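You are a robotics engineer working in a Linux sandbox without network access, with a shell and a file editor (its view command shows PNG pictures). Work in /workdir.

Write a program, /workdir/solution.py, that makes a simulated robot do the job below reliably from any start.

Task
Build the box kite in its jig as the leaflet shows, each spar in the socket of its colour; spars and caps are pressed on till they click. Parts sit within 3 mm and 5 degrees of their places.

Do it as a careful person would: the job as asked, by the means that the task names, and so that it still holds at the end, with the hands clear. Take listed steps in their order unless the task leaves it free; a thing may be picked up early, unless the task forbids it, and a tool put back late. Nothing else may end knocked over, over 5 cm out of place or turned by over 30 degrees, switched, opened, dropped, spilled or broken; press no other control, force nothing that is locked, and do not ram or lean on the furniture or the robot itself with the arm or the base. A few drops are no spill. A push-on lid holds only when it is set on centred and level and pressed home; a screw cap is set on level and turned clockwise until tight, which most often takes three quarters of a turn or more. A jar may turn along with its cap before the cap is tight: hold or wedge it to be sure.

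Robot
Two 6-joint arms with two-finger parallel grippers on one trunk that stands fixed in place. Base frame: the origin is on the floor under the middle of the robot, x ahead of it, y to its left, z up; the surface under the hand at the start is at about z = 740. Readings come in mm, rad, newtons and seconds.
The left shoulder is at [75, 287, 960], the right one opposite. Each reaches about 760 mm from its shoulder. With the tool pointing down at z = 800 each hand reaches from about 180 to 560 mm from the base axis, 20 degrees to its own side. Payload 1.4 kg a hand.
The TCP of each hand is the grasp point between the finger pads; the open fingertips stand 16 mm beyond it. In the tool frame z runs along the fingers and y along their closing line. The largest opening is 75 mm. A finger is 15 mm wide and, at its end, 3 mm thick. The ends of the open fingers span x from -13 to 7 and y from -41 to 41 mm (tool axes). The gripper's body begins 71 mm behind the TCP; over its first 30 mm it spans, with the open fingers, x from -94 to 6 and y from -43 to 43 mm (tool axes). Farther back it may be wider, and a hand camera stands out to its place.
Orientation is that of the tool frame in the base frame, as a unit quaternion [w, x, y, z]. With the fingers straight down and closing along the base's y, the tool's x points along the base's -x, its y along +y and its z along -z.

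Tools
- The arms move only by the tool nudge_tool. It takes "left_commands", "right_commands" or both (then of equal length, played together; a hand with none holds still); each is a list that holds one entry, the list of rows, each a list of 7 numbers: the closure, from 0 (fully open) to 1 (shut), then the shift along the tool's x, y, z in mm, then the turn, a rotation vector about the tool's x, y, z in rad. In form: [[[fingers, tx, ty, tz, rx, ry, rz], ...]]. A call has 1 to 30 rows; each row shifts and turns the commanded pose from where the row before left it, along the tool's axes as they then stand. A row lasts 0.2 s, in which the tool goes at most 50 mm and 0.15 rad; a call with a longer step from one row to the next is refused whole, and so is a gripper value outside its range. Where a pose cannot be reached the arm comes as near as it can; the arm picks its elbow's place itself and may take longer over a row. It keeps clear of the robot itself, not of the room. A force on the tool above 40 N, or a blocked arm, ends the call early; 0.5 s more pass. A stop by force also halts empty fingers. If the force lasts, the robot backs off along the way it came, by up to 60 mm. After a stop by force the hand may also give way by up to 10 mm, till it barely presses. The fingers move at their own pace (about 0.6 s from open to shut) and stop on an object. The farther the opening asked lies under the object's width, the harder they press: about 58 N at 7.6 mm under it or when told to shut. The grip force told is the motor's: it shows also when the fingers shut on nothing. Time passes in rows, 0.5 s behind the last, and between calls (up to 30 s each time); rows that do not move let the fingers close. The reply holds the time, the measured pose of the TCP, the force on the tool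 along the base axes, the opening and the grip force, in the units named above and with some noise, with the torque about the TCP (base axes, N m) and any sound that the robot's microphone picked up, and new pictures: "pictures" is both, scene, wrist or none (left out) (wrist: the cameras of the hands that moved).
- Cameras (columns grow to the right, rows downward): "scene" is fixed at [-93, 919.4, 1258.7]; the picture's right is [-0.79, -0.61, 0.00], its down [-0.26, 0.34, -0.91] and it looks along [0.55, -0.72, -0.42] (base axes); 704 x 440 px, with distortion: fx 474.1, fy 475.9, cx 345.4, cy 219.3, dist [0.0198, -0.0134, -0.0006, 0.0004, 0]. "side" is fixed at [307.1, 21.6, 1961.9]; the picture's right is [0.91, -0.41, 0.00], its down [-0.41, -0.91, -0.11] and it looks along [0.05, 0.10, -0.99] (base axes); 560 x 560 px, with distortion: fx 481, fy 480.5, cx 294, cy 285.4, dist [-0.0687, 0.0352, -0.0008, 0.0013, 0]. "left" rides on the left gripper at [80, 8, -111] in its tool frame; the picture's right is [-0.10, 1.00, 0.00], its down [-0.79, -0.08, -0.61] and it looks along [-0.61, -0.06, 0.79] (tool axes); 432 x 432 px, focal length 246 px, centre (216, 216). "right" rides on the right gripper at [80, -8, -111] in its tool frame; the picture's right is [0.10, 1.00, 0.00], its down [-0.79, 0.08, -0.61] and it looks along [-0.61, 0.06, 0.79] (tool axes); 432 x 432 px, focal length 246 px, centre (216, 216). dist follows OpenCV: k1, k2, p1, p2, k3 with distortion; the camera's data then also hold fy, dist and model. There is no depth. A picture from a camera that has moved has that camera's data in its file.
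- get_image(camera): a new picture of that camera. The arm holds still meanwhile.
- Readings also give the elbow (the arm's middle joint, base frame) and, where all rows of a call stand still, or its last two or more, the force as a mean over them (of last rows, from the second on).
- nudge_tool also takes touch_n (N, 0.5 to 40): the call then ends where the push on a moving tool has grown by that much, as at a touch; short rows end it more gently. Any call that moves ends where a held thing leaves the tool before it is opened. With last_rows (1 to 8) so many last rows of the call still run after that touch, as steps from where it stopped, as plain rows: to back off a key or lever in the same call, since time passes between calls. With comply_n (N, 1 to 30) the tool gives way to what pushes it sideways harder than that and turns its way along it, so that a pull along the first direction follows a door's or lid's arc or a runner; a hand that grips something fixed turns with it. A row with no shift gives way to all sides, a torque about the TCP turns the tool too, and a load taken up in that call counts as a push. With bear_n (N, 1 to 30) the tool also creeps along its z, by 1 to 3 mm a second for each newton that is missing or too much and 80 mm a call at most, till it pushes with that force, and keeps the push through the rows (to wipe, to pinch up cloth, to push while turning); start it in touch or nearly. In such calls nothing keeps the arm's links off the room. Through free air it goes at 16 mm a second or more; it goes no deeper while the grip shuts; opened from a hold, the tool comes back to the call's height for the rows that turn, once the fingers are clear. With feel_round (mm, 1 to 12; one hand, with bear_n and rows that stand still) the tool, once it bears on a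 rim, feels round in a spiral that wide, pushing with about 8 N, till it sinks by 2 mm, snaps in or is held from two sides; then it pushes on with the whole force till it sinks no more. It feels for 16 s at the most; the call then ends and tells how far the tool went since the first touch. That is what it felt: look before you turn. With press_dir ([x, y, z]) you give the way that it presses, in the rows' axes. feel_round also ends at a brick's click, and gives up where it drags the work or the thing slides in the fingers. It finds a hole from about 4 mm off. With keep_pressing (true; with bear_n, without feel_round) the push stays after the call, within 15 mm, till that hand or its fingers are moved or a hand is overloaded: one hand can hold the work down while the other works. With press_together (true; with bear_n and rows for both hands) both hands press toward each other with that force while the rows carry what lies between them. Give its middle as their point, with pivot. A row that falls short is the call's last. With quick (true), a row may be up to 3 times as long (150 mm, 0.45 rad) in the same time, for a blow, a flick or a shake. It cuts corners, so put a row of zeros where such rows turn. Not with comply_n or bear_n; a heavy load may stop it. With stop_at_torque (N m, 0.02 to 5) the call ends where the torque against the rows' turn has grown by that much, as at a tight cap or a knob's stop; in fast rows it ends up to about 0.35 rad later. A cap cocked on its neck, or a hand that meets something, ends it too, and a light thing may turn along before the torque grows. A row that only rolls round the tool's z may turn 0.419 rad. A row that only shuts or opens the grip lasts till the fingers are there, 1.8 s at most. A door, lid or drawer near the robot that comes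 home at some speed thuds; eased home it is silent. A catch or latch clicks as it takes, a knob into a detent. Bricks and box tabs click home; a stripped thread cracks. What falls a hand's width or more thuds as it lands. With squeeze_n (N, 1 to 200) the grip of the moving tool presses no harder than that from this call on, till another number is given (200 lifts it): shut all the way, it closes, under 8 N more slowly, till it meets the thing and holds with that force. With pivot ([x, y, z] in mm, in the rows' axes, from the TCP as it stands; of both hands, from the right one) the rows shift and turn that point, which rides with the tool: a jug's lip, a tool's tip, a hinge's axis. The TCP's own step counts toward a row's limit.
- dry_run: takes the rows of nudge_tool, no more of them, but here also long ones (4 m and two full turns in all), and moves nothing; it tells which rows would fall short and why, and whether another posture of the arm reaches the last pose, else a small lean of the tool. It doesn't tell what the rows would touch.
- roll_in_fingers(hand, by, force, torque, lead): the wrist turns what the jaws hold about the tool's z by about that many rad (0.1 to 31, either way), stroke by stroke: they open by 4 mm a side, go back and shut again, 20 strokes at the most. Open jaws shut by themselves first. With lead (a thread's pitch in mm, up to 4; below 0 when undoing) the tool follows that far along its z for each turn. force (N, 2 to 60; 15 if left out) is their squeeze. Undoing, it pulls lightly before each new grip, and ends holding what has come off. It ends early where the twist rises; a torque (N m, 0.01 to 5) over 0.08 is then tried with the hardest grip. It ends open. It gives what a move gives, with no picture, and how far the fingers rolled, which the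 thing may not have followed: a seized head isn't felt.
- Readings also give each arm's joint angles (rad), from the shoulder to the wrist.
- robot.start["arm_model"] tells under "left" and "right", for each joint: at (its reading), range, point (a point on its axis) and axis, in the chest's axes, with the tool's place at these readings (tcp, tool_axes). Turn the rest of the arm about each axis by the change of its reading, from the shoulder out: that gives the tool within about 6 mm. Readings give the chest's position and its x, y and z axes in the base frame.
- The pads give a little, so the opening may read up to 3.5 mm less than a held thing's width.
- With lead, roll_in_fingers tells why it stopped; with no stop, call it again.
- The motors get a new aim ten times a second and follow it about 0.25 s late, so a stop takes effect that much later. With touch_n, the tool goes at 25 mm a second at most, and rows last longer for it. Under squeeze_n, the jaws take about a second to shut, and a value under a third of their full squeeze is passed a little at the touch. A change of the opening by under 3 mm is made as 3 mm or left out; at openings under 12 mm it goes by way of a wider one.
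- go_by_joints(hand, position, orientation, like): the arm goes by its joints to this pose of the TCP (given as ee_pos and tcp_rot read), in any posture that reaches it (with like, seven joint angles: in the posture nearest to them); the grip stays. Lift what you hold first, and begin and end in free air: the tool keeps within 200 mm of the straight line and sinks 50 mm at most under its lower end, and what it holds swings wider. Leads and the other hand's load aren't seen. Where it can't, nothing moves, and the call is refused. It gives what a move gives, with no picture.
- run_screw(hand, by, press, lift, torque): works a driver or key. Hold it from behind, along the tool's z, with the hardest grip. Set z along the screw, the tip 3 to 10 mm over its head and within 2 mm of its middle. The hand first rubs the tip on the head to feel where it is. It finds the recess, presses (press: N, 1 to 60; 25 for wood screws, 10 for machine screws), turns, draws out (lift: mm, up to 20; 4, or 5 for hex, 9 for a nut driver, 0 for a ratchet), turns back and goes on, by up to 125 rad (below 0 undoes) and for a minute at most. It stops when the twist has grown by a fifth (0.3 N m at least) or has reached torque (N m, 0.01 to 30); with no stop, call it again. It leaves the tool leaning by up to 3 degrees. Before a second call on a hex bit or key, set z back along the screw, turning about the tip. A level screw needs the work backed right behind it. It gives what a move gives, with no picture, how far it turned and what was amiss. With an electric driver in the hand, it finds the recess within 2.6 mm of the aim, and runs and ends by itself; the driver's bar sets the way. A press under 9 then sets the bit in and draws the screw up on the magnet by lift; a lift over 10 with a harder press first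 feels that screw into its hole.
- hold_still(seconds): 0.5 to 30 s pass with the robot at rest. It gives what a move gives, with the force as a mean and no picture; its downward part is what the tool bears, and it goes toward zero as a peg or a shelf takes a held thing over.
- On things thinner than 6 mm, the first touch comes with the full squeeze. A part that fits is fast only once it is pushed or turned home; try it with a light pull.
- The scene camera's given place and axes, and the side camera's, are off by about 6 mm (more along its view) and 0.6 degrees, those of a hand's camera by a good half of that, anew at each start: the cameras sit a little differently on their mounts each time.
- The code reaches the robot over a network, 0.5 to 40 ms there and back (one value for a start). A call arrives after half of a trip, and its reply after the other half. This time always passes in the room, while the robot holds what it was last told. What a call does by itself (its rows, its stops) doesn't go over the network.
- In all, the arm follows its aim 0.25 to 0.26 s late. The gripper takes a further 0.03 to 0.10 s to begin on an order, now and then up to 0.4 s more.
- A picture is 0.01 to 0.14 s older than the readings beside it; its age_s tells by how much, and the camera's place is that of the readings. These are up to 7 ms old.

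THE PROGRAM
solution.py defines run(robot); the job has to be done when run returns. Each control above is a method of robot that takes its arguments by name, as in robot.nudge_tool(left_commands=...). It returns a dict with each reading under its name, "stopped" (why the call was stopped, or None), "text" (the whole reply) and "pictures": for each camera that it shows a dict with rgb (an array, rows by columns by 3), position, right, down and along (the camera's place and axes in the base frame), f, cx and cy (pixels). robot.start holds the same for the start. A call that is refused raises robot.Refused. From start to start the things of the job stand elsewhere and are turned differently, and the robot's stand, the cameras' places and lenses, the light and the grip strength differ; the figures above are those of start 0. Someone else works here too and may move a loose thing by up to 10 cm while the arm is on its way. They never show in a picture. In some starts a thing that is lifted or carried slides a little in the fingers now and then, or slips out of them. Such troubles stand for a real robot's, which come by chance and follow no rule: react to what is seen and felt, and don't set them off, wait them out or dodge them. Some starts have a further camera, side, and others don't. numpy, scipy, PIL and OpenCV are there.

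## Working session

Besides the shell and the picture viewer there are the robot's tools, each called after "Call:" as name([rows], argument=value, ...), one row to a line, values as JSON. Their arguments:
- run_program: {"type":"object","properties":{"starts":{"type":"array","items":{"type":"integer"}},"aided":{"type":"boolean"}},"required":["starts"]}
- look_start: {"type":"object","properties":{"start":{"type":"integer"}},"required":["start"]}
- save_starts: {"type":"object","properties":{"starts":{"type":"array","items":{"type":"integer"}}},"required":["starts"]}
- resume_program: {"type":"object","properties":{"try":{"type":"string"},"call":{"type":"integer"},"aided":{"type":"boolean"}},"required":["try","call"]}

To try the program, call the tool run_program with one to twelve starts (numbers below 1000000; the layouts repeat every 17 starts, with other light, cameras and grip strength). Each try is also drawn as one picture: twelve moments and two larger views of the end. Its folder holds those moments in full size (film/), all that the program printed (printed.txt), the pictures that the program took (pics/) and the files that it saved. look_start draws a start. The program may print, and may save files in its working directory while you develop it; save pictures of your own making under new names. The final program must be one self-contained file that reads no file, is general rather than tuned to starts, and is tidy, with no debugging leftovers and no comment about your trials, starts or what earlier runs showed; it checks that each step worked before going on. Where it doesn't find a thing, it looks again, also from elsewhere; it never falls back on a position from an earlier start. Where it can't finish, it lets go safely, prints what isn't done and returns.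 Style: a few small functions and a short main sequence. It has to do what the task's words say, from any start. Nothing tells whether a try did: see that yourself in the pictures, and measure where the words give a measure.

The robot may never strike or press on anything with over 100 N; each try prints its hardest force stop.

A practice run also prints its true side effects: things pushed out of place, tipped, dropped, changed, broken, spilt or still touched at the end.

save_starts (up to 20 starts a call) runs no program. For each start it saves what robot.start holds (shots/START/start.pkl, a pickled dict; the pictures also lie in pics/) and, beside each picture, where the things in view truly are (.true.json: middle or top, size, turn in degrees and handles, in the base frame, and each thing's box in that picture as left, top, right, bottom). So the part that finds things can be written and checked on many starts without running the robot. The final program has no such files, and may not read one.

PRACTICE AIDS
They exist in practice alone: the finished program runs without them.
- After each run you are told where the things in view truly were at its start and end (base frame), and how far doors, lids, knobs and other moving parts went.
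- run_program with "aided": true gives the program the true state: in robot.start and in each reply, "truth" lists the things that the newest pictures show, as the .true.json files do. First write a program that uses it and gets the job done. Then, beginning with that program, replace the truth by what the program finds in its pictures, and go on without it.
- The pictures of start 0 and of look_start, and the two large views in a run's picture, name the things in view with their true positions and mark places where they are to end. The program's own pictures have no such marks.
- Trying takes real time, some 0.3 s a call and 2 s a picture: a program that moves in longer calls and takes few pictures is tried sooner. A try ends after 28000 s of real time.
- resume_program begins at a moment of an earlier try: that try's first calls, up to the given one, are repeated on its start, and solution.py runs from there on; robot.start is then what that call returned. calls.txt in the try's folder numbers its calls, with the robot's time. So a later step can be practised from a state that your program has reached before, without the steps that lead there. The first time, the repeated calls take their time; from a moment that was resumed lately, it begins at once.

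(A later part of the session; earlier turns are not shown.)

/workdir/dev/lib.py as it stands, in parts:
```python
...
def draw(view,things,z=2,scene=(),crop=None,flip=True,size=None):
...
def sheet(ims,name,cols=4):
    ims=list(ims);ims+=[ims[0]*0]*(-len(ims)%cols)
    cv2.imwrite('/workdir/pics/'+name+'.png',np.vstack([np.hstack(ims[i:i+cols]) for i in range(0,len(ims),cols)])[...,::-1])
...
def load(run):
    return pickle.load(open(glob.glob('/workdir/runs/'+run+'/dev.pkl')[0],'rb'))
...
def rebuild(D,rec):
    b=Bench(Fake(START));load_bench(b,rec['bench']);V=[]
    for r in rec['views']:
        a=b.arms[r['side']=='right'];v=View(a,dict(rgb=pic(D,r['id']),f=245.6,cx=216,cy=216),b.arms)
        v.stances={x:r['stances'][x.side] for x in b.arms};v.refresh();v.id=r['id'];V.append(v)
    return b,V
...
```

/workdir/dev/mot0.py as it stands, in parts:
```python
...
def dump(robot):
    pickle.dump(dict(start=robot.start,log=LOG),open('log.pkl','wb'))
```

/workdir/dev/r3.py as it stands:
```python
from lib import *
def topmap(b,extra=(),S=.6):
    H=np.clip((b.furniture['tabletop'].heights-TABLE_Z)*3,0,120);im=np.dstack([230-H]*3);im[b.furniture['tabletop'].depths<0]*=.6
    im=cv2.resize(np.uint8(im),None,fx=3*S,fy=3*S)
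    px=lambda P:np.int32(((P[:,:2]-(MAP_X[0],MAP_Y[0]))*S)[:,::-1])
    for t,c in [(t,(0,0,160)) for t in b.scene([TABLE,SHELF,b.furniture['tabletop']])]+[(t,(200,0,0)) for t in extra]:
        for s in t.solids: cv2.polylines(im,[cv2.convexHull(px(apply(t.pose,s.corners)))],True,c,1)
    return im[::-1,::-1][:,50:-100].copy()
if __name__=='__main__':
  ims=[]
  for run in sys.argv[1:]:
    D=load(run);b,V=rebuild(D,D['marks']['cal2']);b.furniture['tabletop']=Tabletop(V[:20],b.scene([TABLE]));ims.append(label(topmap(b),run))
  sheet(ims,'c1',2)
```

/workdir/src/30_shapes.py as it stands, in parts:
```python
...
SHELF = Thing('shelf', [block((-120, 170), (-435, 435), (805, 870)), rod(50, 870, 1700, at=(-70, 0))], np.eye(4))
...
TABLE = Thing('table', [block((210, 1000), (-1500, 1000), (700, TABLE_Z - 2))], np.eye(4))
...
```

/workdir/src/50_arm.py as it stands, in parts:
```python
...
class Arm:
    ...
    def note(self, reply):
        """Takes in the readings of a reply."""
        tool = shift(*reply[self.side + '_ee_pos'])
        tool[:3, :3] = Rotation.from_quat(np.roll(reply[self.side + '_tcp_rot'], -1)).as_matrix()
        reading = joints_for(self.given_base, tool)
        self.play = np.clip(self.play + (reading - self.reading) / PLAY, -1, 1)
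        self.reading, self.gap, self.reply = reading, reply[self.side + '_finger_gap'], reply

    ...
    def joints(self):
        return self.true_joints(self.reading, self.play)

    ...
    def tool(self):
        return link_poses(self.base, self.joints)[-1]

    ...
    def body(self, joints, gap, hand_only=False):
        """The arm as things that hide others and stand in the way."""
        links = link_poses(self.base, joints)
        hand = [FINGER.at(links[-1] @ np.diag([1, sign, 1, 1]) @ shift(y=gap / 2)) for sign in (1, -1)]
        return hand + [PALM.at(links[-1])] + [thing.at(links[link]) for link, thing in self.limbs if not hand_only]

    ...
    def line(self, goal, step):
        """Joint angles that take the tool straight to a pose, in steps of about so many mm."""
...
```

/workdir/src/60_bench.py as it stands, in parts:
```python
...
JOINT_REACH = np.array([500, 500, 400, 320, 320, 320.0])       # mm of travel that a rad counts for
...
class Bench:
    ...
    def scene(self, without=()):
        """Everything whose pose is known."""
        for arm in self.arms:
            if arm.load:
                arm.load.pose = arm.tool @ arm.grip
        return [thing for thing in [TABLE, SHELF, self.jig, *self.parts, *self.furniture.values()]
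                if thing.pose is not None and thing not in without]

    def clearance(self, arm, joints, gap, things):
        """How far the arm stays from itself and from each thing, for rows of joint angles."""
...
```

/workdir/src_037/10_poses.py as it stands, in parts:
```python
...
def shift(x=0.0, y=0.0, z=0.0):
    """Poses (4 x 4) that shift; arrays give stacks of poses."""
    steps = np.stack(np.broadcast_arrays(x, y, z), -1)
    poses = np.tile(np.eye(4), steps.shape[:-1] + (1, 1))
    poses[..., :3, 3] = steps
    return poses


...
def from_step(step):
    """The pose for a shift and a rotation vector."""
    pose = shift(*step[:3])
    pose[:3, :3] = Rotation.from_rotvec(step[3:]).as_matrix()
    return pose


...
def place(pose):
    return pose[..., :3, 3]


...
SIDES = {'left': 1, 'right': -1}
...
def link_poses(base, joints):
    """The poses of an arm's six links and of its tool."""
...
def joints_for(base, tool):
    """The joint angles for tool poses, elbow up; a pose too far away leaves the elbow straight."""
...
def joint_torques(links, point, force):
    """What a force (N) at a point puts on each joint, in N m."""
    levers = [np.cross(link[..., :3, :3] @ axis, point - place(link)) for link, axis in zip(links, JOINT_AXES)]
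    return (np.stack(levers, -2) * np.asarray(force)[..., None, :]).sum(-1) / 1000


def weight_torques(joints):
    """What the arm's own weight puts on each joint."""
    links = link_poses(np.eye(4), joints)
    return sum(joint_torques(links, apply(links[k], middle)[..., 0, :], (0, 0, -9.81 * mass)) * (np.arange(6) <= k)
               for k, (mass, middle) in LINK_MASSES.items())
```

```bash
cd /workdir/dev; python3 q1.py 038; grep -h -A1 unturned ../runs/038_*/log.txt | cut -c1-170 | head -40; grep -h "heard" ../runs/038_*/log.txt | sed 's/.*heard/heard/' | sort | uniq -c; grep -h -B2 thud ../runs/038_*/log.txt | cut -c1-100 | head -50; grep -c "out of reach" ../runs/038_*/log.txt; grep -h "  at " ../runs/038_*/log.txt | grep -v lifted | cut -c1-200
```

```text
('confirm', 'cross') 10 med 0.73 0.62(38/71) 0.67(38/65) 0.67(38/67) 0.70(38/58)
('confirm', 'red cell') 10 med 0.73 0.62(38/66) 0.66(38/71) 0.67(38/58) 0.71(38/67)
('confirm', 'tube') 40 med 0.87 0.56(38/74) 0.57(38/58) 0.61(38/66) 0.63(38/58)
('confirm', 'yellow cell') 10 med 0.68 0.49(38/71) 0.57(38/74) 0.58(38/64) 0.61(38/61)
('confirm -dist', 'cross') 10 med -1.10 -1.70(38/60) -1.70(38/61) -1.70(38/72) -1.40(38/58)
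('confirm -dist', 'red cell') 10 med -1.70 -2.90(38/66) -2.30(38/60) -2.00(38/72) -1.90(38/61)
('confirm -dist', 'tube') 40 med -1.10 -3.10(38/61) -1.70(38/58) -1.70(38/60) -1.70(38/61)
('confirm -dist', 'yellow cell') 10 med -1.30 -2.60(38/71) -2.40(38/67) -1.80(38/74) -1.70(38/60)
('find', 'cap') 18 med 0.87 0.00(38/61) 0.17(38/61) 0.23(38/61) 0.52(38/58)
('find', 'cross') 11 med 0.82 0.76(38/58) 0.76(38/66) 0.78(38/65) 0.81(38/58)
('find', 'red cell') 12 med 0.76 0.72(38/58) 0.73(38/65) 0.73(38/71) 0.74(38/58)
('find', 'spar') 40 med 0.65 0.59(38/65) 0.60(38/58) 0.61(38/61) 0.61(38/71)
('find', 'tube') 11 med 0.86 0.80(38/60) 0.80(38/60) 0.80(38/64) 0.83(38/71)
('find', 'yellow cell') 10 med 0.79 0.76(38/65) 0.77(38/61) 0.78(38/74) 0.79(38/58)
('relook', 'cap') 75 med 0.90 0.01(38/61) 0.46(38/71) 0.63(38/64) 0.63(38/74)
('relook', 'cross') 10 med 0.84 0.81(38/60) 0.81(38/66) 0.82(38/58) 0.82(38/72)
('relook', 'red cell') 12 med 0.70 0.61(38/61) 0.61(38/71) 0.65(38/65) 0.65(38/74)
('relook', 'spar') 40 med 0.83 0.74(38/65) 0.74(38/65) 0.77(38/64) 0.77(38/65)
('relook', 'tube') 41 med 0.82 0.68(38/60) 0.68(38/64) 0.71(38/60) 0.72(38/60)
('relook', 'yellow cell') 12 med 0.74 0.53(38/61) 0.66(38/66) 0.71(38/65) 0.71(38/71)
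('relook last', 'cap') 75 med 0.86 0.00(38/71) 0.00(38/74) 0.01(38/61) 0.51(38/65)
('relook last', 'cross') 10 med 0.80 0.79(38/60) 0.79(38/65) 0.79(38/72) 0.79(38/74)
('relook last', 'red cell') 12 med 0.60 0.45(38/71) 0.52(38/66) 0.56(38/61) 0.56(38/72)
('relook last', 'spar') 40 med 0.84 0.73(38/65) 0.74(38/65) 0.75(38/65) 0.79(38/58)
('relook last', 'tube') 41 med 0.72 0.00(38/60) 0.26(38/60) 0.44(38/60) 0.45(38/60)
('relook last', 'yellow cell') 12 med 0.66 0.56(38/61) 0.60(38/65) 0.60(38/66) 0.61(38/66)
('sight kite', 'cap') 44 med 0.60 0.45(38/65) 0.46(38/58) 0.49(38/60) 0.50(38/74)
('sight kite', 'cross') 10 med 0.58 0.50(38/58) 0.51(38/66) 0.54(38/64) 0.55(38/74)
('sight kite', 'red cell') 10 med 0.63 0.51(38/58) 0.57(38/74) 0.58(38/65) 0.58(38/71)
('sight kite', 'spar') 46 med 0.80 0.59(38/71) 0.70(38/65) 0.70(38/71) 0.72(38/61)
('sight kite', 'tube') 40 med 0.68 0.47(38/65) 0.57(38/65) 0.58(38/65) 0.58(38/74)
('sight kite', 'yellow cell') 10 med 0.61 0.52(38/65) 0.58(38/74) 0.59(38/67) 0.60(38/64)
('sight part', 'cap') 44 med 0.72 0.49(38/66) 0.53(38/66) 0.58(38/65) 0.58(38/66)
('sight part', 'cross') 10 med 0.71 0.58(38/65) 0.63(38/58) 0.66(38/61) 0.67(38/71)
('sight part', 'red cell') 10 med 0.64 0.57(38/72) 0.58(38/74) 0.59(38/58) 0.59(38/65)
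('sight part', 'spar') 46 med 0.88 0.58(38/71) 0.61(38/58) 0.72(38/67) 0.78(38/60)
('sight part', 'tube') 40 med 0.77 0.52(38/74) 0.62(38/74) 0.63(38/58) 0.67(38/60)
('sight part', 'yellow cell') 10 med 0.63 0.57(38/61) 0.58(38/60) 0.58(38/65) 0.61(38/58)
  unturned [2.18 2.17]
4.1 12.3   at [ 9.  -8.3 -2.4  0.9  0.8 -0.3] 9.7   at [ 7.2 -6.4 -1.5  0.6  0.9 -0.4] trouble: the cap did not come as it should
--
  unturned [ inf 2.61]
11.8   at [11.8 -0.2 -1.1  0.2  0.9  0.2] 6.1 5.3 4.9 3.9 1.6   at [ 1.6 -0.3  0.9 -0.2 -0.1  0.2] gap 14.2 [ 1.6 -0.5  0.9 -0.1 -0.1  0.2] -0 4 0 -3 -3 lifted 14.2
--
  unturned [2.25 2.24]
1.3   at [ 1.1  0.7  0.8  0.  -0.  -0. ] gap 14.5 [ 1.  -2.  -1.8  0.4 -0.  -0.2] -1 5 5 2 3 lifted 14.5
--
  unturned [2.54 2.45]
2.3 0.1   at [-0.   0.1  2.1  0.  -0.1  0. ] gap 20.4 [ 1.2  0.1  1.9 -0.   0.3 -0. ] 0 -2 3 -1 -1 lifted 20.4
--
  unturned [203.73   4.24]
0.9   at [-0.5 -0.7  1.5  0.2  0.2  0.1] gap 14.5 [-1.2 -1.3  0.9  0.4  0.2  0. ] -0 0 -1 -0 0 lifted 14.5
--
  unturned [2.89 2.85]
1.2   at [ 1.2  0.1  0.2 -0.   0.3 -0. ] gap 22.7 [ 1.3 -0.1  0.1 -0.4  0.1 -0. ] -0 4 5 -0 -2 lifted 22.7
--
  unturned [2.84 2.33]
2.2   at [-0.8  2.  -0.4 -0.2 -0.2  0.3] gap 14.6 [-0.9  1.7 -0.4 -0.2 -0.2  0.2] -0 -0 2 1 -1 lifted 14.6
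--
  unturned [3.05 3.03]
2.8 0.9   at [-0.9  0.   0.8  0.2  0.2 -0.1] gap 14.6 [-1.  -0.3  0.2  0.3  0.  -0.1] 0 -2 -2 -2 -1 lifted 14.6
--
  unturned [104.1  103.16]
3.2 4.7 3.1 3.7 1.0   at [ 0.8  0.6  2.4 -0.1  0.3  0.2] gap 14.4 [ 3.5  0.9  1.  -0.4  0.3  0.1] -1 2 -7 1 -1 lifted 14.4
--
  unturned [ inf 2.06]
3.3 3.0 3.5 4.8 3.0 2.5   at [-2.5  0.5  1.7  0.1 -0.   0.3] gap 14.5 [ 0.6  6.  -2.1 -0.2 -0.1 -0.2] 0 3 6 -3 -1 lifted 14.5
--
  unturned [2.49 1.68]
2.9 1.2   at [ 1.1  0.6 -0.  -0.1 -0.1  0.2] gap 14.5 [-0.6  0.3 -2.2 -0.2 -0.   0.2] 0 2 -0 1 1 lifted 14.5
--
  unturned [102.05   2.38]
2.7 3.7 0.9   at [ 0.6 -0.7  1.5 -0.1  0.1  0.1] gap 14.5 [ 0.6 -0.6  1.4 -0.1  0.   0.1] -0 4 -3 2 -6 lifted 14.5
--
  unturned [102.61   2.86]
1.8   at [-1.3  1.3 10.1 -0.3  0.  -0.2] 2.7 0.6   at [ 0.3  0.5  0.9 -0.2  0.3  0.1] gap 13.8 [ 0.1  0.6  1.  -0.2  0.3  0.1] 0 3 1 1 1 lifted 13.8
--
  unturned [ inf 6.79]
     76 heard: snap
      6 heard: thud
0.9   in [ -0.3  -0.5 -21.2]
  down [ 0.7 -0.6 -1.2]
  [409] heard: thud
--
1.4 1.5 1.2 1.7 3.7 0.7   in [  0.3   0.1 -19.9]
  down [ 0.1 -1.6 -1.9]
  [306] heard: thud
--
1.6 1.3 1.9 0.7   in [ -0.2  -1.2 -19.1]
  down [-0.5 -0.7  0.5]
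  [431] heard: thud
--
1.5 0.3   in [ -0.3  -1.1 -20.1]
  down [-0.4 -0.9  1.8]
  [332] heard: thud
--
1.4 0.5   in [  0.1   0.1 -18.6]
  down [-0.6 -0.8  0.4]
  [339] heard: thud
--
1.1 1.2 1.0   in [ -0.1  -0.1 -19.6]
  down [-0.2 -0.1 -0.2]
  [316] heard: thud
../runs/038_start58/log.txt:0
../runs/038_start60/log.txt:0
../runs/038_start61/log.txt:0
../runs/038_start64/log.txt:0
../runs/038_start65/log.txt:0
../runs/038_start66/log.txt:0
../runs/038_start67/log.txt:0
../runs/038_start71/log.txt:0
../runs/038_start72/log.txt:0
../runs/038_start74/log.txt:1
16.0   at [16.1 -1.2  4.4  0.1  1.8  0.2] 14.0   at [14.   0.7  2.8  0.   1.6 -0.1] trouble: the cap did not come as it should
4.1 12.3   at [ 9.  -8.3 -2.4  0.9  0.8 -0.3] 9.7   at [ 7.2 -6.4 -1.5  0.6  0.9 -0.4] trouble: the cap did not come as it should
7.1 8.2   at [ 7.3 -3.7 -0.9  0.5  0.5 -0.4] trouble: the red cell did not come as it should
```

```bash
cd /workdir; for f in runs/038_*/log.txt; do if grep -q "did not come as" $f; then echo == $f; grep -B5 -A7 "did not come as" $f | cut -c1-200; fi; done
```

```text
== runs/038_start58/log.txt
  [836] heard: snap
  push 12 True [-0.7  2.6 -6.6] [-1.5, -2.8, 12.0] 14.6
MARK cap 15 call 841 wall 1923 cpu 118
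relocate cap left 1.2 [686. 274. 748.]
  relook 3 [ 0.4 -0.4  0.2] [-0.1  0.6 -2.3] 0.96 98 [ 0.3 -0.4  0.1] 0.91 32
16.0   at [16.1 -1.2  4.4  0.1  1.8  0.2] 14.0   at [14.   0.7  2.8  0.   1.6 -0.1] trouble: the cap did not come as it should
  find cap 1 [(0.87, [686, 273, 748])]
relocate cap left 1.58 [389.  79. 749.]
  relook 3 [-0.6  0.1  0.9] [-0.7 -1.2  0.1] 0.81 96 [-0.5  0.2  0.9] 0.58 34
  unturned [2.18 2.17]
4.1 12.3   at [ 9.  -8.3 -2.4  0.9  0.8 -0.3] 9.7   at [ 7.2 -6.4 -1.5  0.6  0.9 -0.4] trouble: the cap did not come as it should
  find cap 1 [(0.89, [392, 69, 748])]
cap right 5.69 [392.  69. 748.] [-65.  -65.  227.5] [-9.  0. 11.] 90.0
  relook 3 [-0.2  0.5 -0.8] [-0.1 -1.4 -2.2] 0.87 94 [ 0.2  0.7 -0.7] 0.67 34
4.6 1.9   at [ 1.1 -1.5  1.3 -0.4  0.1  0.1] gap 14.4 [ 1.  -1.8  0.5 -0.4 -0.   0.1] 0 1 4 2 -3 lifted 14.4
  sight 3 grip [-0.6 -0.9  0.4  0.   2.6 -0. ] 0.67 52 kite [-1.   1.   0.4 -0.1 -0.2 -0.7] 0.6 1020 rel [-1.1 -1.5 17.  -0.4  3.6  1. ] true ([454.0, 49.0, 1037.0], 2, -177.0)
1.7 1.2 1.2 0.6   in [ 0.  -0.2 -5.8]
  push 4 False [-0.5  0.   0.1] [-1.1, -2.5, 6.5] 14.4
== runs/038_start72/log.txt
  secure cap [763. -46. 750.] 100.0 100.0
  rake red cell 1096 157
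  rake yellow cell 1083 151
rake red cell right 8.29
  relook 3 [ 0.3  0.2 -2.2] [-0.1 -0.1 -0. ] 0.7 1056 [-0.7 -0.3 -3.1] 0.77 107
7.1 8.2   at [ 7.3 -3.7 -0.9  0.5  0.5 -0.4] trouble: the red cell did not come as it should
  find red cell 1 [(0.81, [343, 285, 778])]
  secure cap [763. -47. 750.] 100.0 100.0
  rake red cell 1051 132
  rake yellow cell 1096 153
rake red cell right 5.04
  relook 3 [ 0.1  0.3 -1.9] [ 0.1  0.  -0.1] 0.72 753 [-0.2  0.3 -2.7] 0.79 62
1.5   at [ 1.4  0.4 -0.2 -0.2 -0.2 -0.1] gap 1.0 [ 1.5  0.4 -0.3 -0.2 -0.2 -0.1] -0 6 6 3 -0 lifted 1.0
```

```bash
cd /workdir/dev; cat > n3.py <<'P'
from m1 import *
from r3 import topmap
D=load('038_start58')
F=[f for f in D['fits'] if 841<f['bench']['call']<920 and f['who'] in('approach',)]
ims=[]
for f in F[:2]:
    b,V=rebuild(D,f);print(f['bench']['call'])
    a=V[0].arm
    ims.append(draw(V[0],b.scene([TABLE,SHELF,b.furniture['tabletop']]),z=1.2))
    k=f['bench']['call']
    for name,kw,r in D['calls'][k:k+5]:
        a.note(r);things=b.scene()
        c=b.clearance(a,a.joints[None],a.gap,things)[:,0]
        print(a.joints,place(a.tool),a.tool[:3,2],r['left_wrist_force'],r['left_wrist_torque'],[(n,round(x)) for n,x in zip(['self']+[t.name for t in things],c) if x<34])
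    t=topmap(b,a.body(a.joints,a.gap));ims.append(cv2.resize(t[:,50:500],ims[0].shape[:2]))
sheet(ims,'c1',2)
P
python3 n3.py
```

```text
850
[-0.02  1.18  0.92  0.42 -0.02  0.05] [681.72 278.55 775.89] [ 0.59 -0.03 -0.8 ] [-8.5, 0.0, 1.5] [0.04, -0.06, 0.02] [('table', 21), ('cap', 12)]
[-0.03  1.22  0.86  0.42 -0.01  0.05] [690.48 275.07 769.39] [ 0.61 -0.03 -0.8 ] [-2.0, 1.0, 1.2] [-0.02, 0.06, -0.04] [('table', 14), ('cap', 12)]
[-0.03  1.18  0.94  0.42 -0.02  0.05] [675.06 274.33 764.79] [ 0.57 -0.03 -0.82] [7.3, 0.5, -1.9] [0.02, 0.04, 0.06] [('table', 10), ('cap', 10)]
[-0.03  1.22  0.86  0.43 -0.01  0.05] [689.84 272.92 771.91] [ 0.6  -0.03 -0.8 ] [-7.8, 0.2, 0.5] [0.01, -0.02, -0.06] [('table', 17), ('cap', 13)]
[-0.03  1.04  1.14  0.36 -0.02  0.05] [654.82 274.96 787.92] [ 0.58 -0.04 -0.81] [9.6, -1.2, -1.6] [-0.02, 0.05, 0.07] [('table', 33), ('cap', 22)]
910
[-0.52  0.46  2.31 -0.2  -0.31 -0.65] [390.36  85.72 770.31] [ 0.31 -0.52 -0.8 ] [-1.2, 2.7, 1.6] [0.02, 0.03, -0.05] [('table', 14), ('jig', 11), ('yellow spar', 15), ('red cell', 15), ('yellow cell', 11), ('tube', 11), ('cap', 4)]
[-0.53  0.5   2.31 -0.23 -0.3  -0.64] [389.07  83.41 759.1 ] [ 0.3  -0.51 -0.81] [-1.9, 2.4, 3.5] [-0.08, 0.05, -0.09] [('table', 2), ('jig', 12), ('yellow spar', 13), ('red cell', 10), ('yellow cell', 15), ('cross', 32), ('tube', 10), ('cap', 7)]
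[-0.52  0.48  2.32 -0.19 -0.3  -0.65] [382.32  90.82 761.69] [ 0.28 -0.5  -0.82] [1.6, -0.9, -3.0] [-0.03, -0.06, 0.07] [('table', 5), ('jig', 19), ('yellow spar', 20), ('red cell', 16), ('yellow cell', 18), ('tube', 17), ('cap', 11)]
[-0.53  0.51  2.29 -0.23 -0.29 -0.63] [395.52  78.76 762.41] [ 0.31 -0.52 -0.8 ] [-0.1, 0.7, 1.8] [0.05, 0.02, -0.04] [('table', 6), ('jig', 6), ('yellow spar', 7), ('red cell', 7), ('yellow cell', 11), ('cross', 26), ('tube', 4), ('cap', 2)]
[-0.52  0.46  2.33 -0.18 -0.3  -0.65] [382.69  91.55 767.09] [ 0.29 -0.5  -0.82] [2.1, -3.1, -1.5] [0.01, -0.06, 0.1] [('table', 10), ('jig', 19), ('yellow spar', 21), ('red cell', 16), ('yellow cell', 17), ('tube', 18), ('cap', 11)]
```

View /workdir/pics/c1.png

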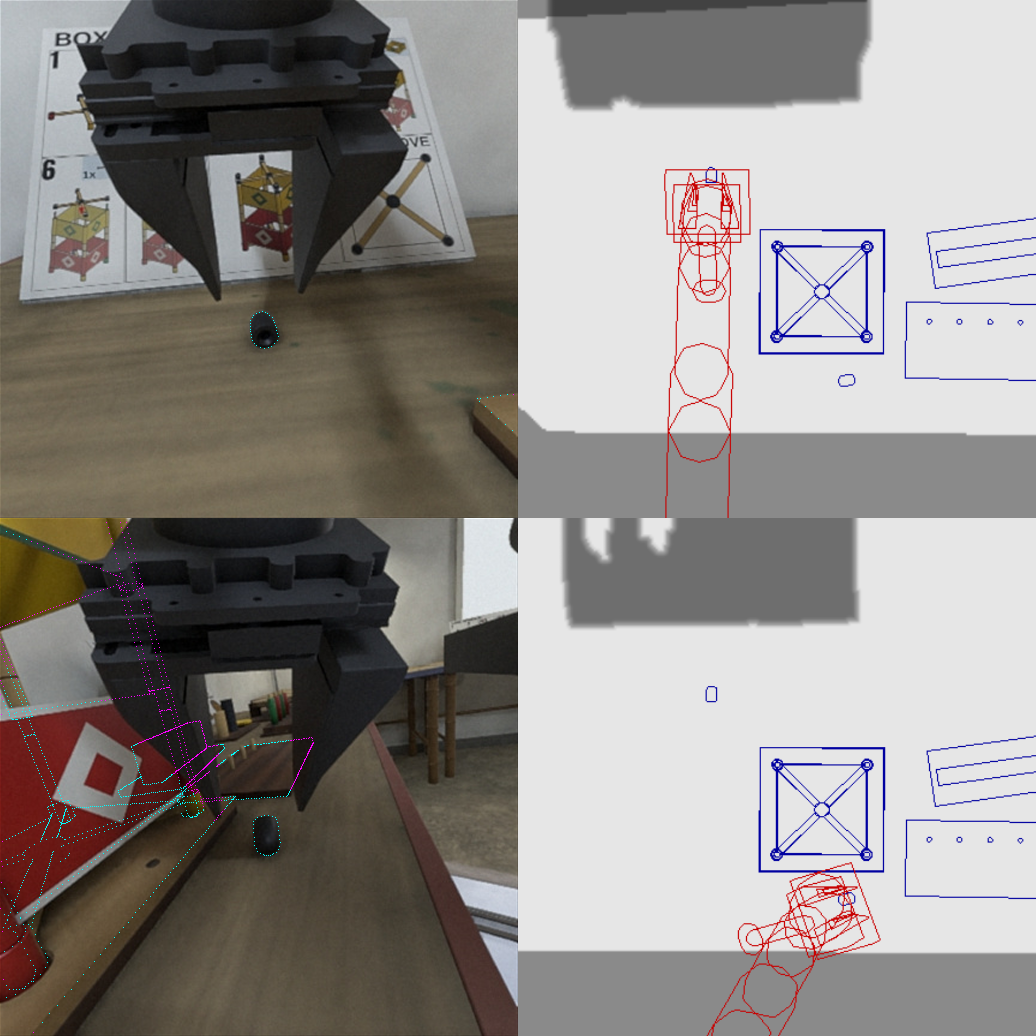

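```bash
cd /workdir/dev; cat > n4.py <<'P'
from lib import *
D=load('038_start58');last=None
for f in D['fits']:
    a=f['bench']['arms'][0];k=f['bench']['call']
    if k!=last and k>560: print(k,f['who'],(a['friction']*1e3).round(1),(a['trim']*1e3).round(1),a['reading'])
    last=k
print()
for r in sorted(glob.glob('../runs/03[78]_*')):
    D=load(r[8:])
    for i in (0,1):
        F=np.array([f['bench']['arms'][i]['friction'] for f in D['fits']])*1e3;T=np.array([f['bench']['arms'][i]['trim'] for f in D['fits']])*1e3
        print(r[8:],i,'med',np.median(F,0).round(),'min',F.min(0).round(),'max',F.max(0).round(),'trim',abs(T).max(0).round())
P
python3 n4.py
```

```text
569 confirm [2.9 7.6 9.4 0.6 7.8 9.9] [  8.4   5.3 -17.3  23.4  -7.3  -8.7] [-0.62  0.41  1.39  1.43  0.3  -1.74]
580 refine [0.9 6.6 7.2 1.1 7.7 9.3] [  8.4   6.4 -18.5  21.4  -7.2  -9.4] [ 0.91 -0.26  1.53  1.27 -0.01  0.06]
599 <lambda> [ 1.   3.2  8.3  3.7 11.1  7.6] [  7.7  10.  -20.9  19.4  -7.8  -5.2] [ 0.91 -0.26  1.54  1.26  0.    0.06]
616 confirm [ 1.   3.2  8.3  3.7 11.1  7.6] [  7.7  10.  -20.9  19.4  -7.8  -5.2] [ 0.91 -0.26  1.54  1.26  0.    0.06]
625 refine [1.9 3.8 5.1 3.4 8.2 9. ] [  7.6  10.3 -17.   18.6  -7.8  -4.8] [0.09 0.78 1.36 0.47 0.54 0.82]
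645 <lambda> [ 2.6 11.4  6.6  5.2  7.9  5.9] [  6.8   0.9 -12.3  13.6  -5.6  -0.6] [-0.29  0.51  0.83  1.09  0.19  0.27]
662 confirm [ 4.  14.8  7.8  7.6  8.9  7. ] [  6.5  -0.  -15.3  15.3  -7.   -0.3] [-0.68  0.47  1.12  1.06  0.79  1.49]
672 refine [2.4 9.4 8.9 2.9 4.5 7.7] [  9.6   1.  -17.7  20.2  -4.8  -3.3] [ 0.73  0.26  2.41 -0.1   0.07  0.14]
698 <lambda> [ 5.6 15.3  9.9  9.7  6.1  7.9] [10.7 -9.2 -6.6 14.8 -7.  -8.2] [-0.32  0.51  0.94  1.19 -0.21 -0.36]
711 confirm [ 5.8 13.8 10.6  8.5  8.9 10.2] [ 6.2 -8.7 -3.9 14.8 -6.9 -2.2] [-0.93  0.52  1.27  0.84  1.12  0.39]
722 refine [ 8.6 12.8 10.3  7.4  9.5 11.6] [ 6.7 -7.5 -6.2 15.2 -7.6 -3.5] [ 0.89 -0.28  1.54  1.26  0.01  0.07]
743 <lambda> [ 9.7 10.6 15.4  9.2  8.3  7.7] [  8.6  -6.5  -7.8  14.8 -10.   -0.4] [ 0.89 -0.28  1.54  1.26  0.02  0.08]
769 refine [ 9.7 10.6 15.4  9.2  8.3  7.7] [  8.6  -6.5  -7.8  14.8 -10.   -0.4] [ 0.89 -0.28  1.54  1.26  0.02  0.08]
793 refine [ 9.7 10.6 15.4  9.2  8.3  7.7] [  8.6  -6.5  -7.8  14.8 -10.   -0.4] [ 0.89 -0.28  1.54  1.26  0.02  0.08]
800 refine [ 9.7 10.6 15.4  9.2  8.3  7.7] [  8.6  -6.5  -7.8  14.8 -10.   -0.4] [ 0.89 -0.28  1.54  1.26  0.02  0.08]
824 <lambda> [ 7.9  9.6 13.1  5.9 10.2  9.1] [  8.4  -1.5 -12.3  18.4  -8.8  -5.3] [ 0.9  -0.27  1.54  1.27  0.01  0.07]
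850 refine [ 7.3  9.8 14.7  7.5  8.9  9.2] [ 9.2 -5.1 -6.5 12.6 -8.5 -2.7] [-0.05  1.02  1.12  0.33  0.05  0.09]
898 refine [6.7 9.4 6.2 6.6 6.2 7.1] [  6.7  -3.8 -12.4  16.9  -9.4  -4.2] [ 0.89 -0.28  1.56  1.26  0.02  0.08]
910 refine [ 5.2  7.1 10.8 11.   6.4  8.2] [  1.8  -7.8 -10.6  17.1  -6.7   1.2] [-0.49  0.34  2.35 -0.13 -0.31 -0.62]
961 refine [8.5 9.5 6.7 3.2 7.1 5.9] [  5.1  -7.8 -11.6  21.   -7.1  -2.8] [ 0.89 -0.27  1.55  1.27  0.02  0.08]
967 refine [8.5 9.5 6.7 3.2 7.1 5.9] [  5.1  -7.8 -11.6  21.   -7.1  -2.8] [ 0.89 -0.27  1.55  1.27  0.02  0.08]
988 <lambda> [ 6.4 10.1  5.3  3.5  9.6  5.1] [  7.4  -3.1 -17.1  24.   -7.9  -3.9] [ 0.9  -0.27  1.55  1.27  0.01  0.07]
1020 refine [6.3 8.5 3.8 8.3 8.8 7.9] [  7.5  -8.9 -11.4  18.2  -5.8  -2. ] [-0.06  0.9   1.59 -0.3   0.05  0.09]
1058 refine [ 5.1 13.   4.   4.5  8.8  8.1] [  9.4 -19.3  10.3  14.6  -3.9  -5.1] [ 0.33  0.99  1.14  1.26 -0.17  1.39]
1065 refine [ 6.7 13.7  5.   4.7  8.9  6.9] [  9.4 -23.3  15.4  10.5  -3.7  -6.6] [-0.1   0.66  1.71  0.8   0.16 -0.76]
1084 <lambda> [ 6.2 14.3  8.1  7.1 10.   4.7] [  8.7 -22.6  17.9   7.   -2.3  -2.4] [ 0.06  0.39  1.66 -0.13 -1.07 -0.29]

037_start18 0 med [ 4. 11.  8.  7. 10.  7.] min [0. 5. 4. 2. 5. 2.] max [ 6. 18. 15. 11. 12. 12.] trim [ 5. 20. 39. 21.  5.  9.]
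037_start18 1 med [ 4. 13.  7.  8.  8.  7.] min [1. 8. 5. 0. 5. 3.] max [ 7. 20. 11. 12. 11.  9.] trim [ 5.  7. 14. 13.  5.  8.]
037_start20 0 med [ 5. 11.  7.  6.  7.  6.] min [-0.  7.  4.  2.  4.  5.] max [ 7. 18. 11. 11. 10.  9.] trim [ 3.  9.  8. 10.  6.  6.]
037_start20 1 med [ 6. 11.  8.  8.  9.  8.] min [3. 7. 3. 3. 7. 4.] max [ 9. 19. 12. 16. 12. 11.] trim [13. 11. 12. 10.  6. 13.]
037_start21 0 med [ 3. 11.  8.  6.  7.  7.] min [1. 7. 1. 1. 5. 4.] max [ 5. 18. 14. 11.  9. 10.] trim [ 7. 10. 18. 17.  6.  6.]
037_start21 1 med [ 4. 11.  8.  5.  7.  7.] min [ 1.  5.  3. -0.  5.  3.] max [ 6. 19. 13. 13. 11. 10.] trim [ 8. 14. 20. 13. 12. 13.]
037_start34 0 med [ 5. 12.  9.  8.  8.  7.] min [-1.  7.  5.  4.  4.  5.] max [ 7. 18. 20. 12. 10. 11.] trim [ 9. 11. 14. 15.  8. 13.]
037_start34 1 med [ 4. 10.  8.  8. 10.  8.] min [2. 5. 2. 2. 7. 3.] max [ 7. 16. 13. 12. 13. 11.] trim [ 8. 14. 11. 11. 11. 10.]
037_start39 0 med [ 5. 12.  9.  6.  9.  8.] min [3. 8. 4. 2. 5. 6.] max [ 7. 18. 18. 14. 12. 12.] trim [14. 11. 20. 21. 14.  9.]
037_start39 1 med [ 5. 12.  7.  8.  7.  7.] min [3. 8. 5. 4. 4. 4.] max [ 7. 17. 11. 13. 10. 10.] trim [ 3. 13. 17. 13.  5.  5.]
037_start41 0 med [ 5. 11.  7.  6.  9.  8.] min [ 3. 10.  2.  2.  6.  5.] max [ 7. 17. 14. 13. 11. 10.] trim [ 5.  8. 19. 13.  7. 12.]
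037_start41 1 med [ 4. 12.  9.  5.  6.  8.] min [1. 9. 6. 2. 3. 3.] max [ 9. 19. 16. 12.  9. 11.] trim [ 9. 17. 24.  7.  6. 11.]
037_start42 0 med [ 4. 12.  7.  6.  9.  8.] min [1. 8. 3. 3. 7. 4.] max [ 5. 18. 19. 15. 12.  9.] trim [ 6. 14. 24. 14.  4. 11.]
037_start42 1 med [ 5. 11.  9.  8.  9.  8.] min [4. 5. 0. 3. 5. 6.] max [ 8. 16. 11. 11. 12. 12.] trim [ 9. 15. 21. 21. 11. 12.]
037_start45 0 med [ 4. 12.  8.  5.  7.  9.] min [2. 8. 4. 3. 4. 6.] max [ 6. 17. 11.  9. 11. 10.] trim [ 5.  5. 11. 15.  5.  6.]
037_start45 1 med [ 4. 11.  8.  7.  7.  7.] min [-2.  8.  4.  1.  4.  2.] max [ 5. 18. 15. 14. 10.  9.] trim [ 4. 10. 14.  7.  7.  6.]
037_start46 0 med [ 4. 11.  7.  8.  9.  8.] min [2. 7. 5. 2. 6. 5.] max [ 6. 15. 13. 16. 11. 12.] trim [ 8. 11. 19. 18.  4. 18.]
037_start46 1 med [ 5. 12.  7.  8.  9.  6.] min [ 3. 10.  2.  3.  6.  3.] max [ 8. 17. 10. 12. 11.  8.] trim [ 8.  7.  9. 11. 11.  6.]
037_start47 0 med [ 6. 10.  6.  7.  7.  8.] min [4. 6. 2. 2. 4. 4.] max [ 9. 15. 11. 10. 13. 11.] trim [ 6. 14. 18. 14.  7.  6.]
037_start47 1 med [ 4. 11.  7.  6.  7.  8.] min [2. 6. 2. 1. 4. 4.] max [ 7. 19. 13. 12. 11. 11.] trim [13. 16. 30. 22.  6. 17.]
038_start58 0 med [ 6. 11.  7.  4.  9.  7.] min [ 1.  3. -0.  1.  5.  5.] max [10. 18. 15. 13. 11. 12.] trim [11. 23. 21. 24. 10.  9.]
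038_start58 1 med [ 6. 12.  8.  9.  6.  8.] min [3. 7. 4. 2. 2. 3.] max [ 8. 20. 12. 13. 10. 12.] trim [ 5. 15. 29. 22.  4.  7.]
038_start60 0 med [ 4. 11.  6.  7.  9.  7.] min [1. 5. 5. 3. 6. 3.] max [ 6. 16. 13. 10. 13.  9.] trim [ 7.  8. 18. 11.  9.  7.]
038_start60 1 med [ 4. 11.  8.  8.  9.  9.] min [3. 2. 1. 2. 5. 7.] max [ 7. 14. 13. 12. 11. 13.] trim [ 8. 13. 13. 17.  7. 12.]
038_start61 0 med [ 4. 13.  9.  7.  8.  7.] min [ 3. 11.  6.  1.  6.  5.] max [ 7. 20. 18. 11. 11.  9.] trim [ 6. 14. 21. 16.  7.  9.]
038_start61 1 med [ 6. 12.  6.  8. 10.  7.] min [5. 5. 2. 4. 6. 4.] max [ 8. 18. 12. 13. 12. 10.] trim [ 6. 18. 15. 17.  8.  9.]
038_start64 0 med [ 5. 10.  7.  8.  7.  6.] min [3. 7. 3. 3. 5. 4.] max [ 9. 16. 11. 11. 11. 10.] trim [ 7. 11. 18. 13.  4.  9.]
038_start64 1 med [ 6. 11.  7.  6.  7.  9.] min [4. 8. 2. 3. 4. 3.] max [10. 18. 11. 13. 11. 12.] trim [12. 20. 29. 18. 10. 10.]
038_start65 0 med [ 4. 16. 10.  9.  8.  8.] min [-0. 10.  1.  3.  4.  4.] max [ 7. 21. 14. 17. 12. 12.] trim [13. 22. 18. 27.  7. 15.]
038_start65 1 med [ 5. 12.  8.  7.  7.  7.] min [-0.  8.  4.  4.  5.  3.] max [ 6. 20. 11. 13.  9.  9.] trim [ 7.  7. 12. 17.  6.  7.]
038_start66 0 med [ 5. 10.  8.  6.  7.  7.] min [1. 6. 5. 3. 5. 4.] max [ 6. 16. 14. 15. 12. 12.] trim [10. 11. 20. 17.  6.  7.]
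038_start66 1 med [ 5. 11.  8.  9.  9.  6.] min [3. 9. 6. 4. 7. 1.] max [ 9. 16. 13. 15. 11.  8.] trim [ 3.  9. 14. 13.  5. 10.]
038_start67 0 med [ 6. 10.  6.  7.  9.  5.] min [4. 6. 2. 3. 6. 2.] max [ 8. 16. 10. 13. 14.  8.] trim [ 6. 10. 21. 16.  9. 11.]
038_start67 1 med [ 6. 12.  7.  9. 10.  6.] min [2. 8. 1. 5. 5. 2.] max [ 8. 18. 16. 14. 11. 11.] trim [11. 15. 23. 23. 11. 17.]
038_start71 0 med [ 5. 10.  8.  6.  7.  7.] min [4. 7. 3. 4. 2. 4.] max [ 7. 14. 12. 11.  9.  9.] trim [ 7. 12. 10.  9.  2.  3.]
038_start71 1 med [ 6.  9.  6.  7. 10.  8.] min [4. 7. 5. 2. 7. 5.] max [ 7. 15. 12. 14. 13.  9.] trim [ 4.  8. 12. 10.  7.  6.]
038_start72 0 med [ 4. 11. 10.  6.  7.  5.] min [2. 8. 6. 1. 4. 3.] max [ 6. 17. 12. 11. 10.  9.] trim [ 9.  9. 20. 12. 10.  7.]
038_start72 1 med [ 6. 10.  9.  7.  8.  6.] min [ 3.  5.  2.  3.  5. -2.] max [14. 19. 18. 17. 15. 12.] trim [25. 42. 51. 21. 11. 26.]
038_start74 0 med [ 4. 11.  6.  6.  9.  7.] min [3. 6. 2. 2. 6. 5.] max [ 5. 17. 11. 12. 11.  9.] trim [ 9. 13. 10. 14.  4.  6.]
038_start74 1 med [ 5. 11.  8.  8.  8.  7.] min [2. 7. 3. 2. 5. 6.] max [10. 18. 13. 13. 10. 10.] trim [ 5. 13. 11.  9.  8. 11.]
```

```bash
cd /workdir/dev; cat > n5.py <<'P'
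from lib import *
out={}
for r in sorted(glob.glob('../runs/03[78]_*')):
    D=load(r[8:])
    for side in SIDES:
        base=shift(60,300*SIDES[side],960);cmd=None;R=[];prev=None
        for k,(name,kw,rep) in enumerate(D['calls']):
            T=shift(*rep[side+'_ee_pos']);T[:3,:3]=Rotation.from_quat(np.roll(rep[side+'_tcp_rot'],-1)).as_matrix()
            rd=joints_for(base,T)
            if name=='go_by_joints' and kw['hand']==side:
                cmd=shift(*kw['position']);cmd[:3,:3]=Rotation.from_quat(np.roll(kw['orientation'],-1)).as_matrix()
            elif side+'_commands' in kw:
                rows=np.array(kw[side+'_commands'][0]);C=[cmd]
                for row in rows: cmd=cmd@from_step(row[1:]);C.append(cmd)
                J=joints_for(base,np.array(C))
                if abs(rows[-1,1:]).max()<1e-6 and abs(rows[:,1:]).max()>1e-3 and not rep['stopped']:
                    R.append(dict(k=k,cmd=J[-1],path=J,rd=rd,prev=prev,clos=rows[-1,0],force=rep[side+'_wrist_force']))
            prev=rd
        out[r[8:],side]=R
pickle.dump(out,open('n5.pkl','wb'))
print({k:len(v) for k,v in out.items()})
P
python3 n5.py | cut -c1-400; cat > n6.py <<'P'
from lib import *
import matplotlib
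P
python3 -c "import matplotlib" 
```

```text
{('037_start18', 'left'): 236, ('037_start18', 'right'): 266, ('037_start20', 'left'): 231, ('037_start20', 'right'): 330, ('037_start21', 'left'): 311, ('037_start21', 'right'): 402, ('037_start34', 'left'): 238, ('037_start34', 'right'): 272, ('037_start39', 'left'): 311, ('037_start39', 'right'): 196, ('037_start41', 'left'): 376, ('037_start41', 'right'): 240, ('037_start42', 'left'): 296, ('0Traceback (most recent call last):
  File "<string>", line 1, in <module>
    import matplotlib
ModuleNotFoundError: No module named 'matplotlib'
```

```bash
cd /workdir/dev; cat > n6.py <<'P'
from lib import *
O=pickle.load(open('n5.pkl','rb'))
def data(R):
    cmd,rd,prev=(np.array([r[k] for r in R]) for k in('cmd','rd','prev'))
    s=np.sign(rd-prev);tail=np.array([r['path'][-1]-r['path'][-4] for r in R])
    ok=(abs(rd-prev)>.004)&(np.sign(tail)==s)
    L=link_poses(np.eye(4),rd)
    return dict(y=(cmd-rd)*1e3,s=s,ok=ok,tau=weight_torques(rd),q=rd,dist=rd-prev,tail=tail,tip=joint_torques(L,place(L[-1]),(0,0,-1)),big=norm((rd-prev)*JOINT_REACH,axis=1)>60)
def rfit(X,y):
    w=np.ones(len(y))
    for _ in range(8):
        c=np.linalg.lstsq(X*w[:,None],y*w,rcond=None)[0];r=y-X@c;w=1/np.sqrt(1+(r/4)**2)
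    return c,r
if __name__=='__main__':
  models={'1,s':lambda d,j:[d['s'][:,j]],
  '+tau':lambda d,j:[d['s'][:,j],d['tau'][:,j]],
  '+s|tau|':lambda d,j:[d['s'][:,j],d['tau'][:,j],d['s'][:,j]*abs(d['tau'][:,j])],
  '+tip':lambda d,j:[d['s'][:,j],d['tau'][:,j],d['s'][:,j]*abs(d['tau'][:,j]),d['tip'][:,j]],
  '+tail':lambda d,j:[d['s'][:,j],d['tau'][:,j],d['s'][:,j]*abs(d['tau'][:,j]),d['tail'][:,j]],
  '+q':lambda d,j:[d['s'][:,j],d['tau'][:,j],d['s'][:,j]*abs(d['tau'][:,j]),d['tail'][:,j],*d['q'].T],
  }
  for n,m in models.items():
    out=[];C=[]
    for j in range(6):
        rs=[];cs=[]
        for R in O.values():
            d=data(R);ok=d['ok'][:,j];X=np.c_[np.ones(len(ok)),np.array(m(d,j)).T][ok]
            c,r=rfit(X,d['y'][ok,j]);rs+=list(r);cs.append(c)
        out.append((np.percentile(np.abs(rs),68),np.percentile(np.abs(rs),95)));C.append(cs)
    print(n,np.array(out).T.round(1).tolist())
    if n=='+tail':
        for j in range(6): print('   ',j,np.mean(C[j],0),np.std(C[j],0))
P
python3 n6.py
```

```text
Traceback (most recent call last):
  File "/workdir/dev/n6.py", line 27, in <module>
    d=data(R);ok=d['ok'][:,j];X=np.c_[np.ones(len(ok)),np.array(m(d,j)).T][ok]
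  File "/workdir/dev/n6.py", line 5, in data
    s=np.sign(rd-prev);tail=np.array([r['path'][-1]-r['path'][-4] for r in R])
                                                    ~~~~~~~~~^^^^
IndexError: index -4 is out of bounds for axis 0 with size 3
```

```bash
cd /workdir/dev; sed -i "s/r\['path'\]\[-4\]/r['path'][-4:][0]/" n6.py; python3 n6.py
```

```text
1,s [[3.8, 7.6, 10.1, 9.0, 4.5, 5.1], [10.4, 18.1, 24.6, 20.8, 9.8, 12.4]]
+tau [[3.8, 7.1, 9.9, 8.8, 4.2, 5.1], [10.4, 16.6, 24.7, 20.9, 9.4, 12.2]]
+s|tau| [[3.8, 6.2, 9.8, 8.7, 4.0, 5.1], [10.4, 15.4, 24.8, 20.8, 9.1, 12.3]]
+tip [[3.8, 6.0, 9.6, 8.6, 4.0, 5.1], [10.4, 14.9, 24.2, 20.8, 9.1, 12.3]]
+tail [[3.7, 6.1, 9.7, 8.5, 4.0, 5.0], [10.3, 15.3, 24.5, 20.6, 8.8, 12.2]]
    0 [-0.5   4.21  0.    0.   45.12] [ 3.02  0.49  0.    0.   59.89]
    1 [ -0.53   1.02  -0.32   1.42 116.51] [  3.96   3.4    0.67   0.3  136.05]
    2 [  0.04   0.36   0.03   1.27 164.86] [ 12.45   9.23   2.59   1.93 116.25]
    3 [ -0.29   3.11  -1.23   3.43 145.22] [ 5.86  2.93  4.28  3.14 94.48]
    4 [-0.01  5.26 -5.94  9.55 83.2 ] [ 2.56  1.05  4.22  2.89 37.61]
    5 [ 0.4   5.69  4.52 18.64 73.23] [ 2.95  0.97 47.51 53.13 26.96]
+q [[3.0, 4.8, 7.8, 7.4, 3.5, 4.2], [8.3, 12.1, 19.7, 17.6, 7.8, 10.1]]
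```

```bash
cd /workdir/dev; cat > n7.py <<'P'
from n6 import *
ims=[]
for key in [('038_start58','left'),('038_start72','right')]:
    R=O[key];d=data(R);k=np.array([r['k'] for r in R])
    im=np.full((6*150,760,3),255,np.uint8)
    for j in range(6):
        ok=d['ok'][:,j];X=np.c_[np.ones(len(ok)),d['s'][:,j],d['s'][:,j]*abs(d['tau'][:,j])]
        c,r=rfit(X[ok],d['y'][ok,j]);r=r+c[0]
        cv2.line(im,(0,75+150*j),(760,75+150*j),(180,180,180))
        for i,v,s in zip(np.flatnonzero(ok),r,d['s'][ok,j]): cv2.circle(im,(int(i*750/len(ok)),int(75+150*j-1.5*v)),2,(200,0,0) if s>0 else (0,0,200),-1)
        cv2.polylines(im,[np.int32(np.c_[np.arange(len(ok))*750/len(ok),75+150*j-25*(d['q'][:,j]-d['q'][:,j].mean())])],False,(0,170,0))
    ims.append(im)
sheet(ims,'c1',2)
P
python3 n7.py
```

```text
(no output)
```

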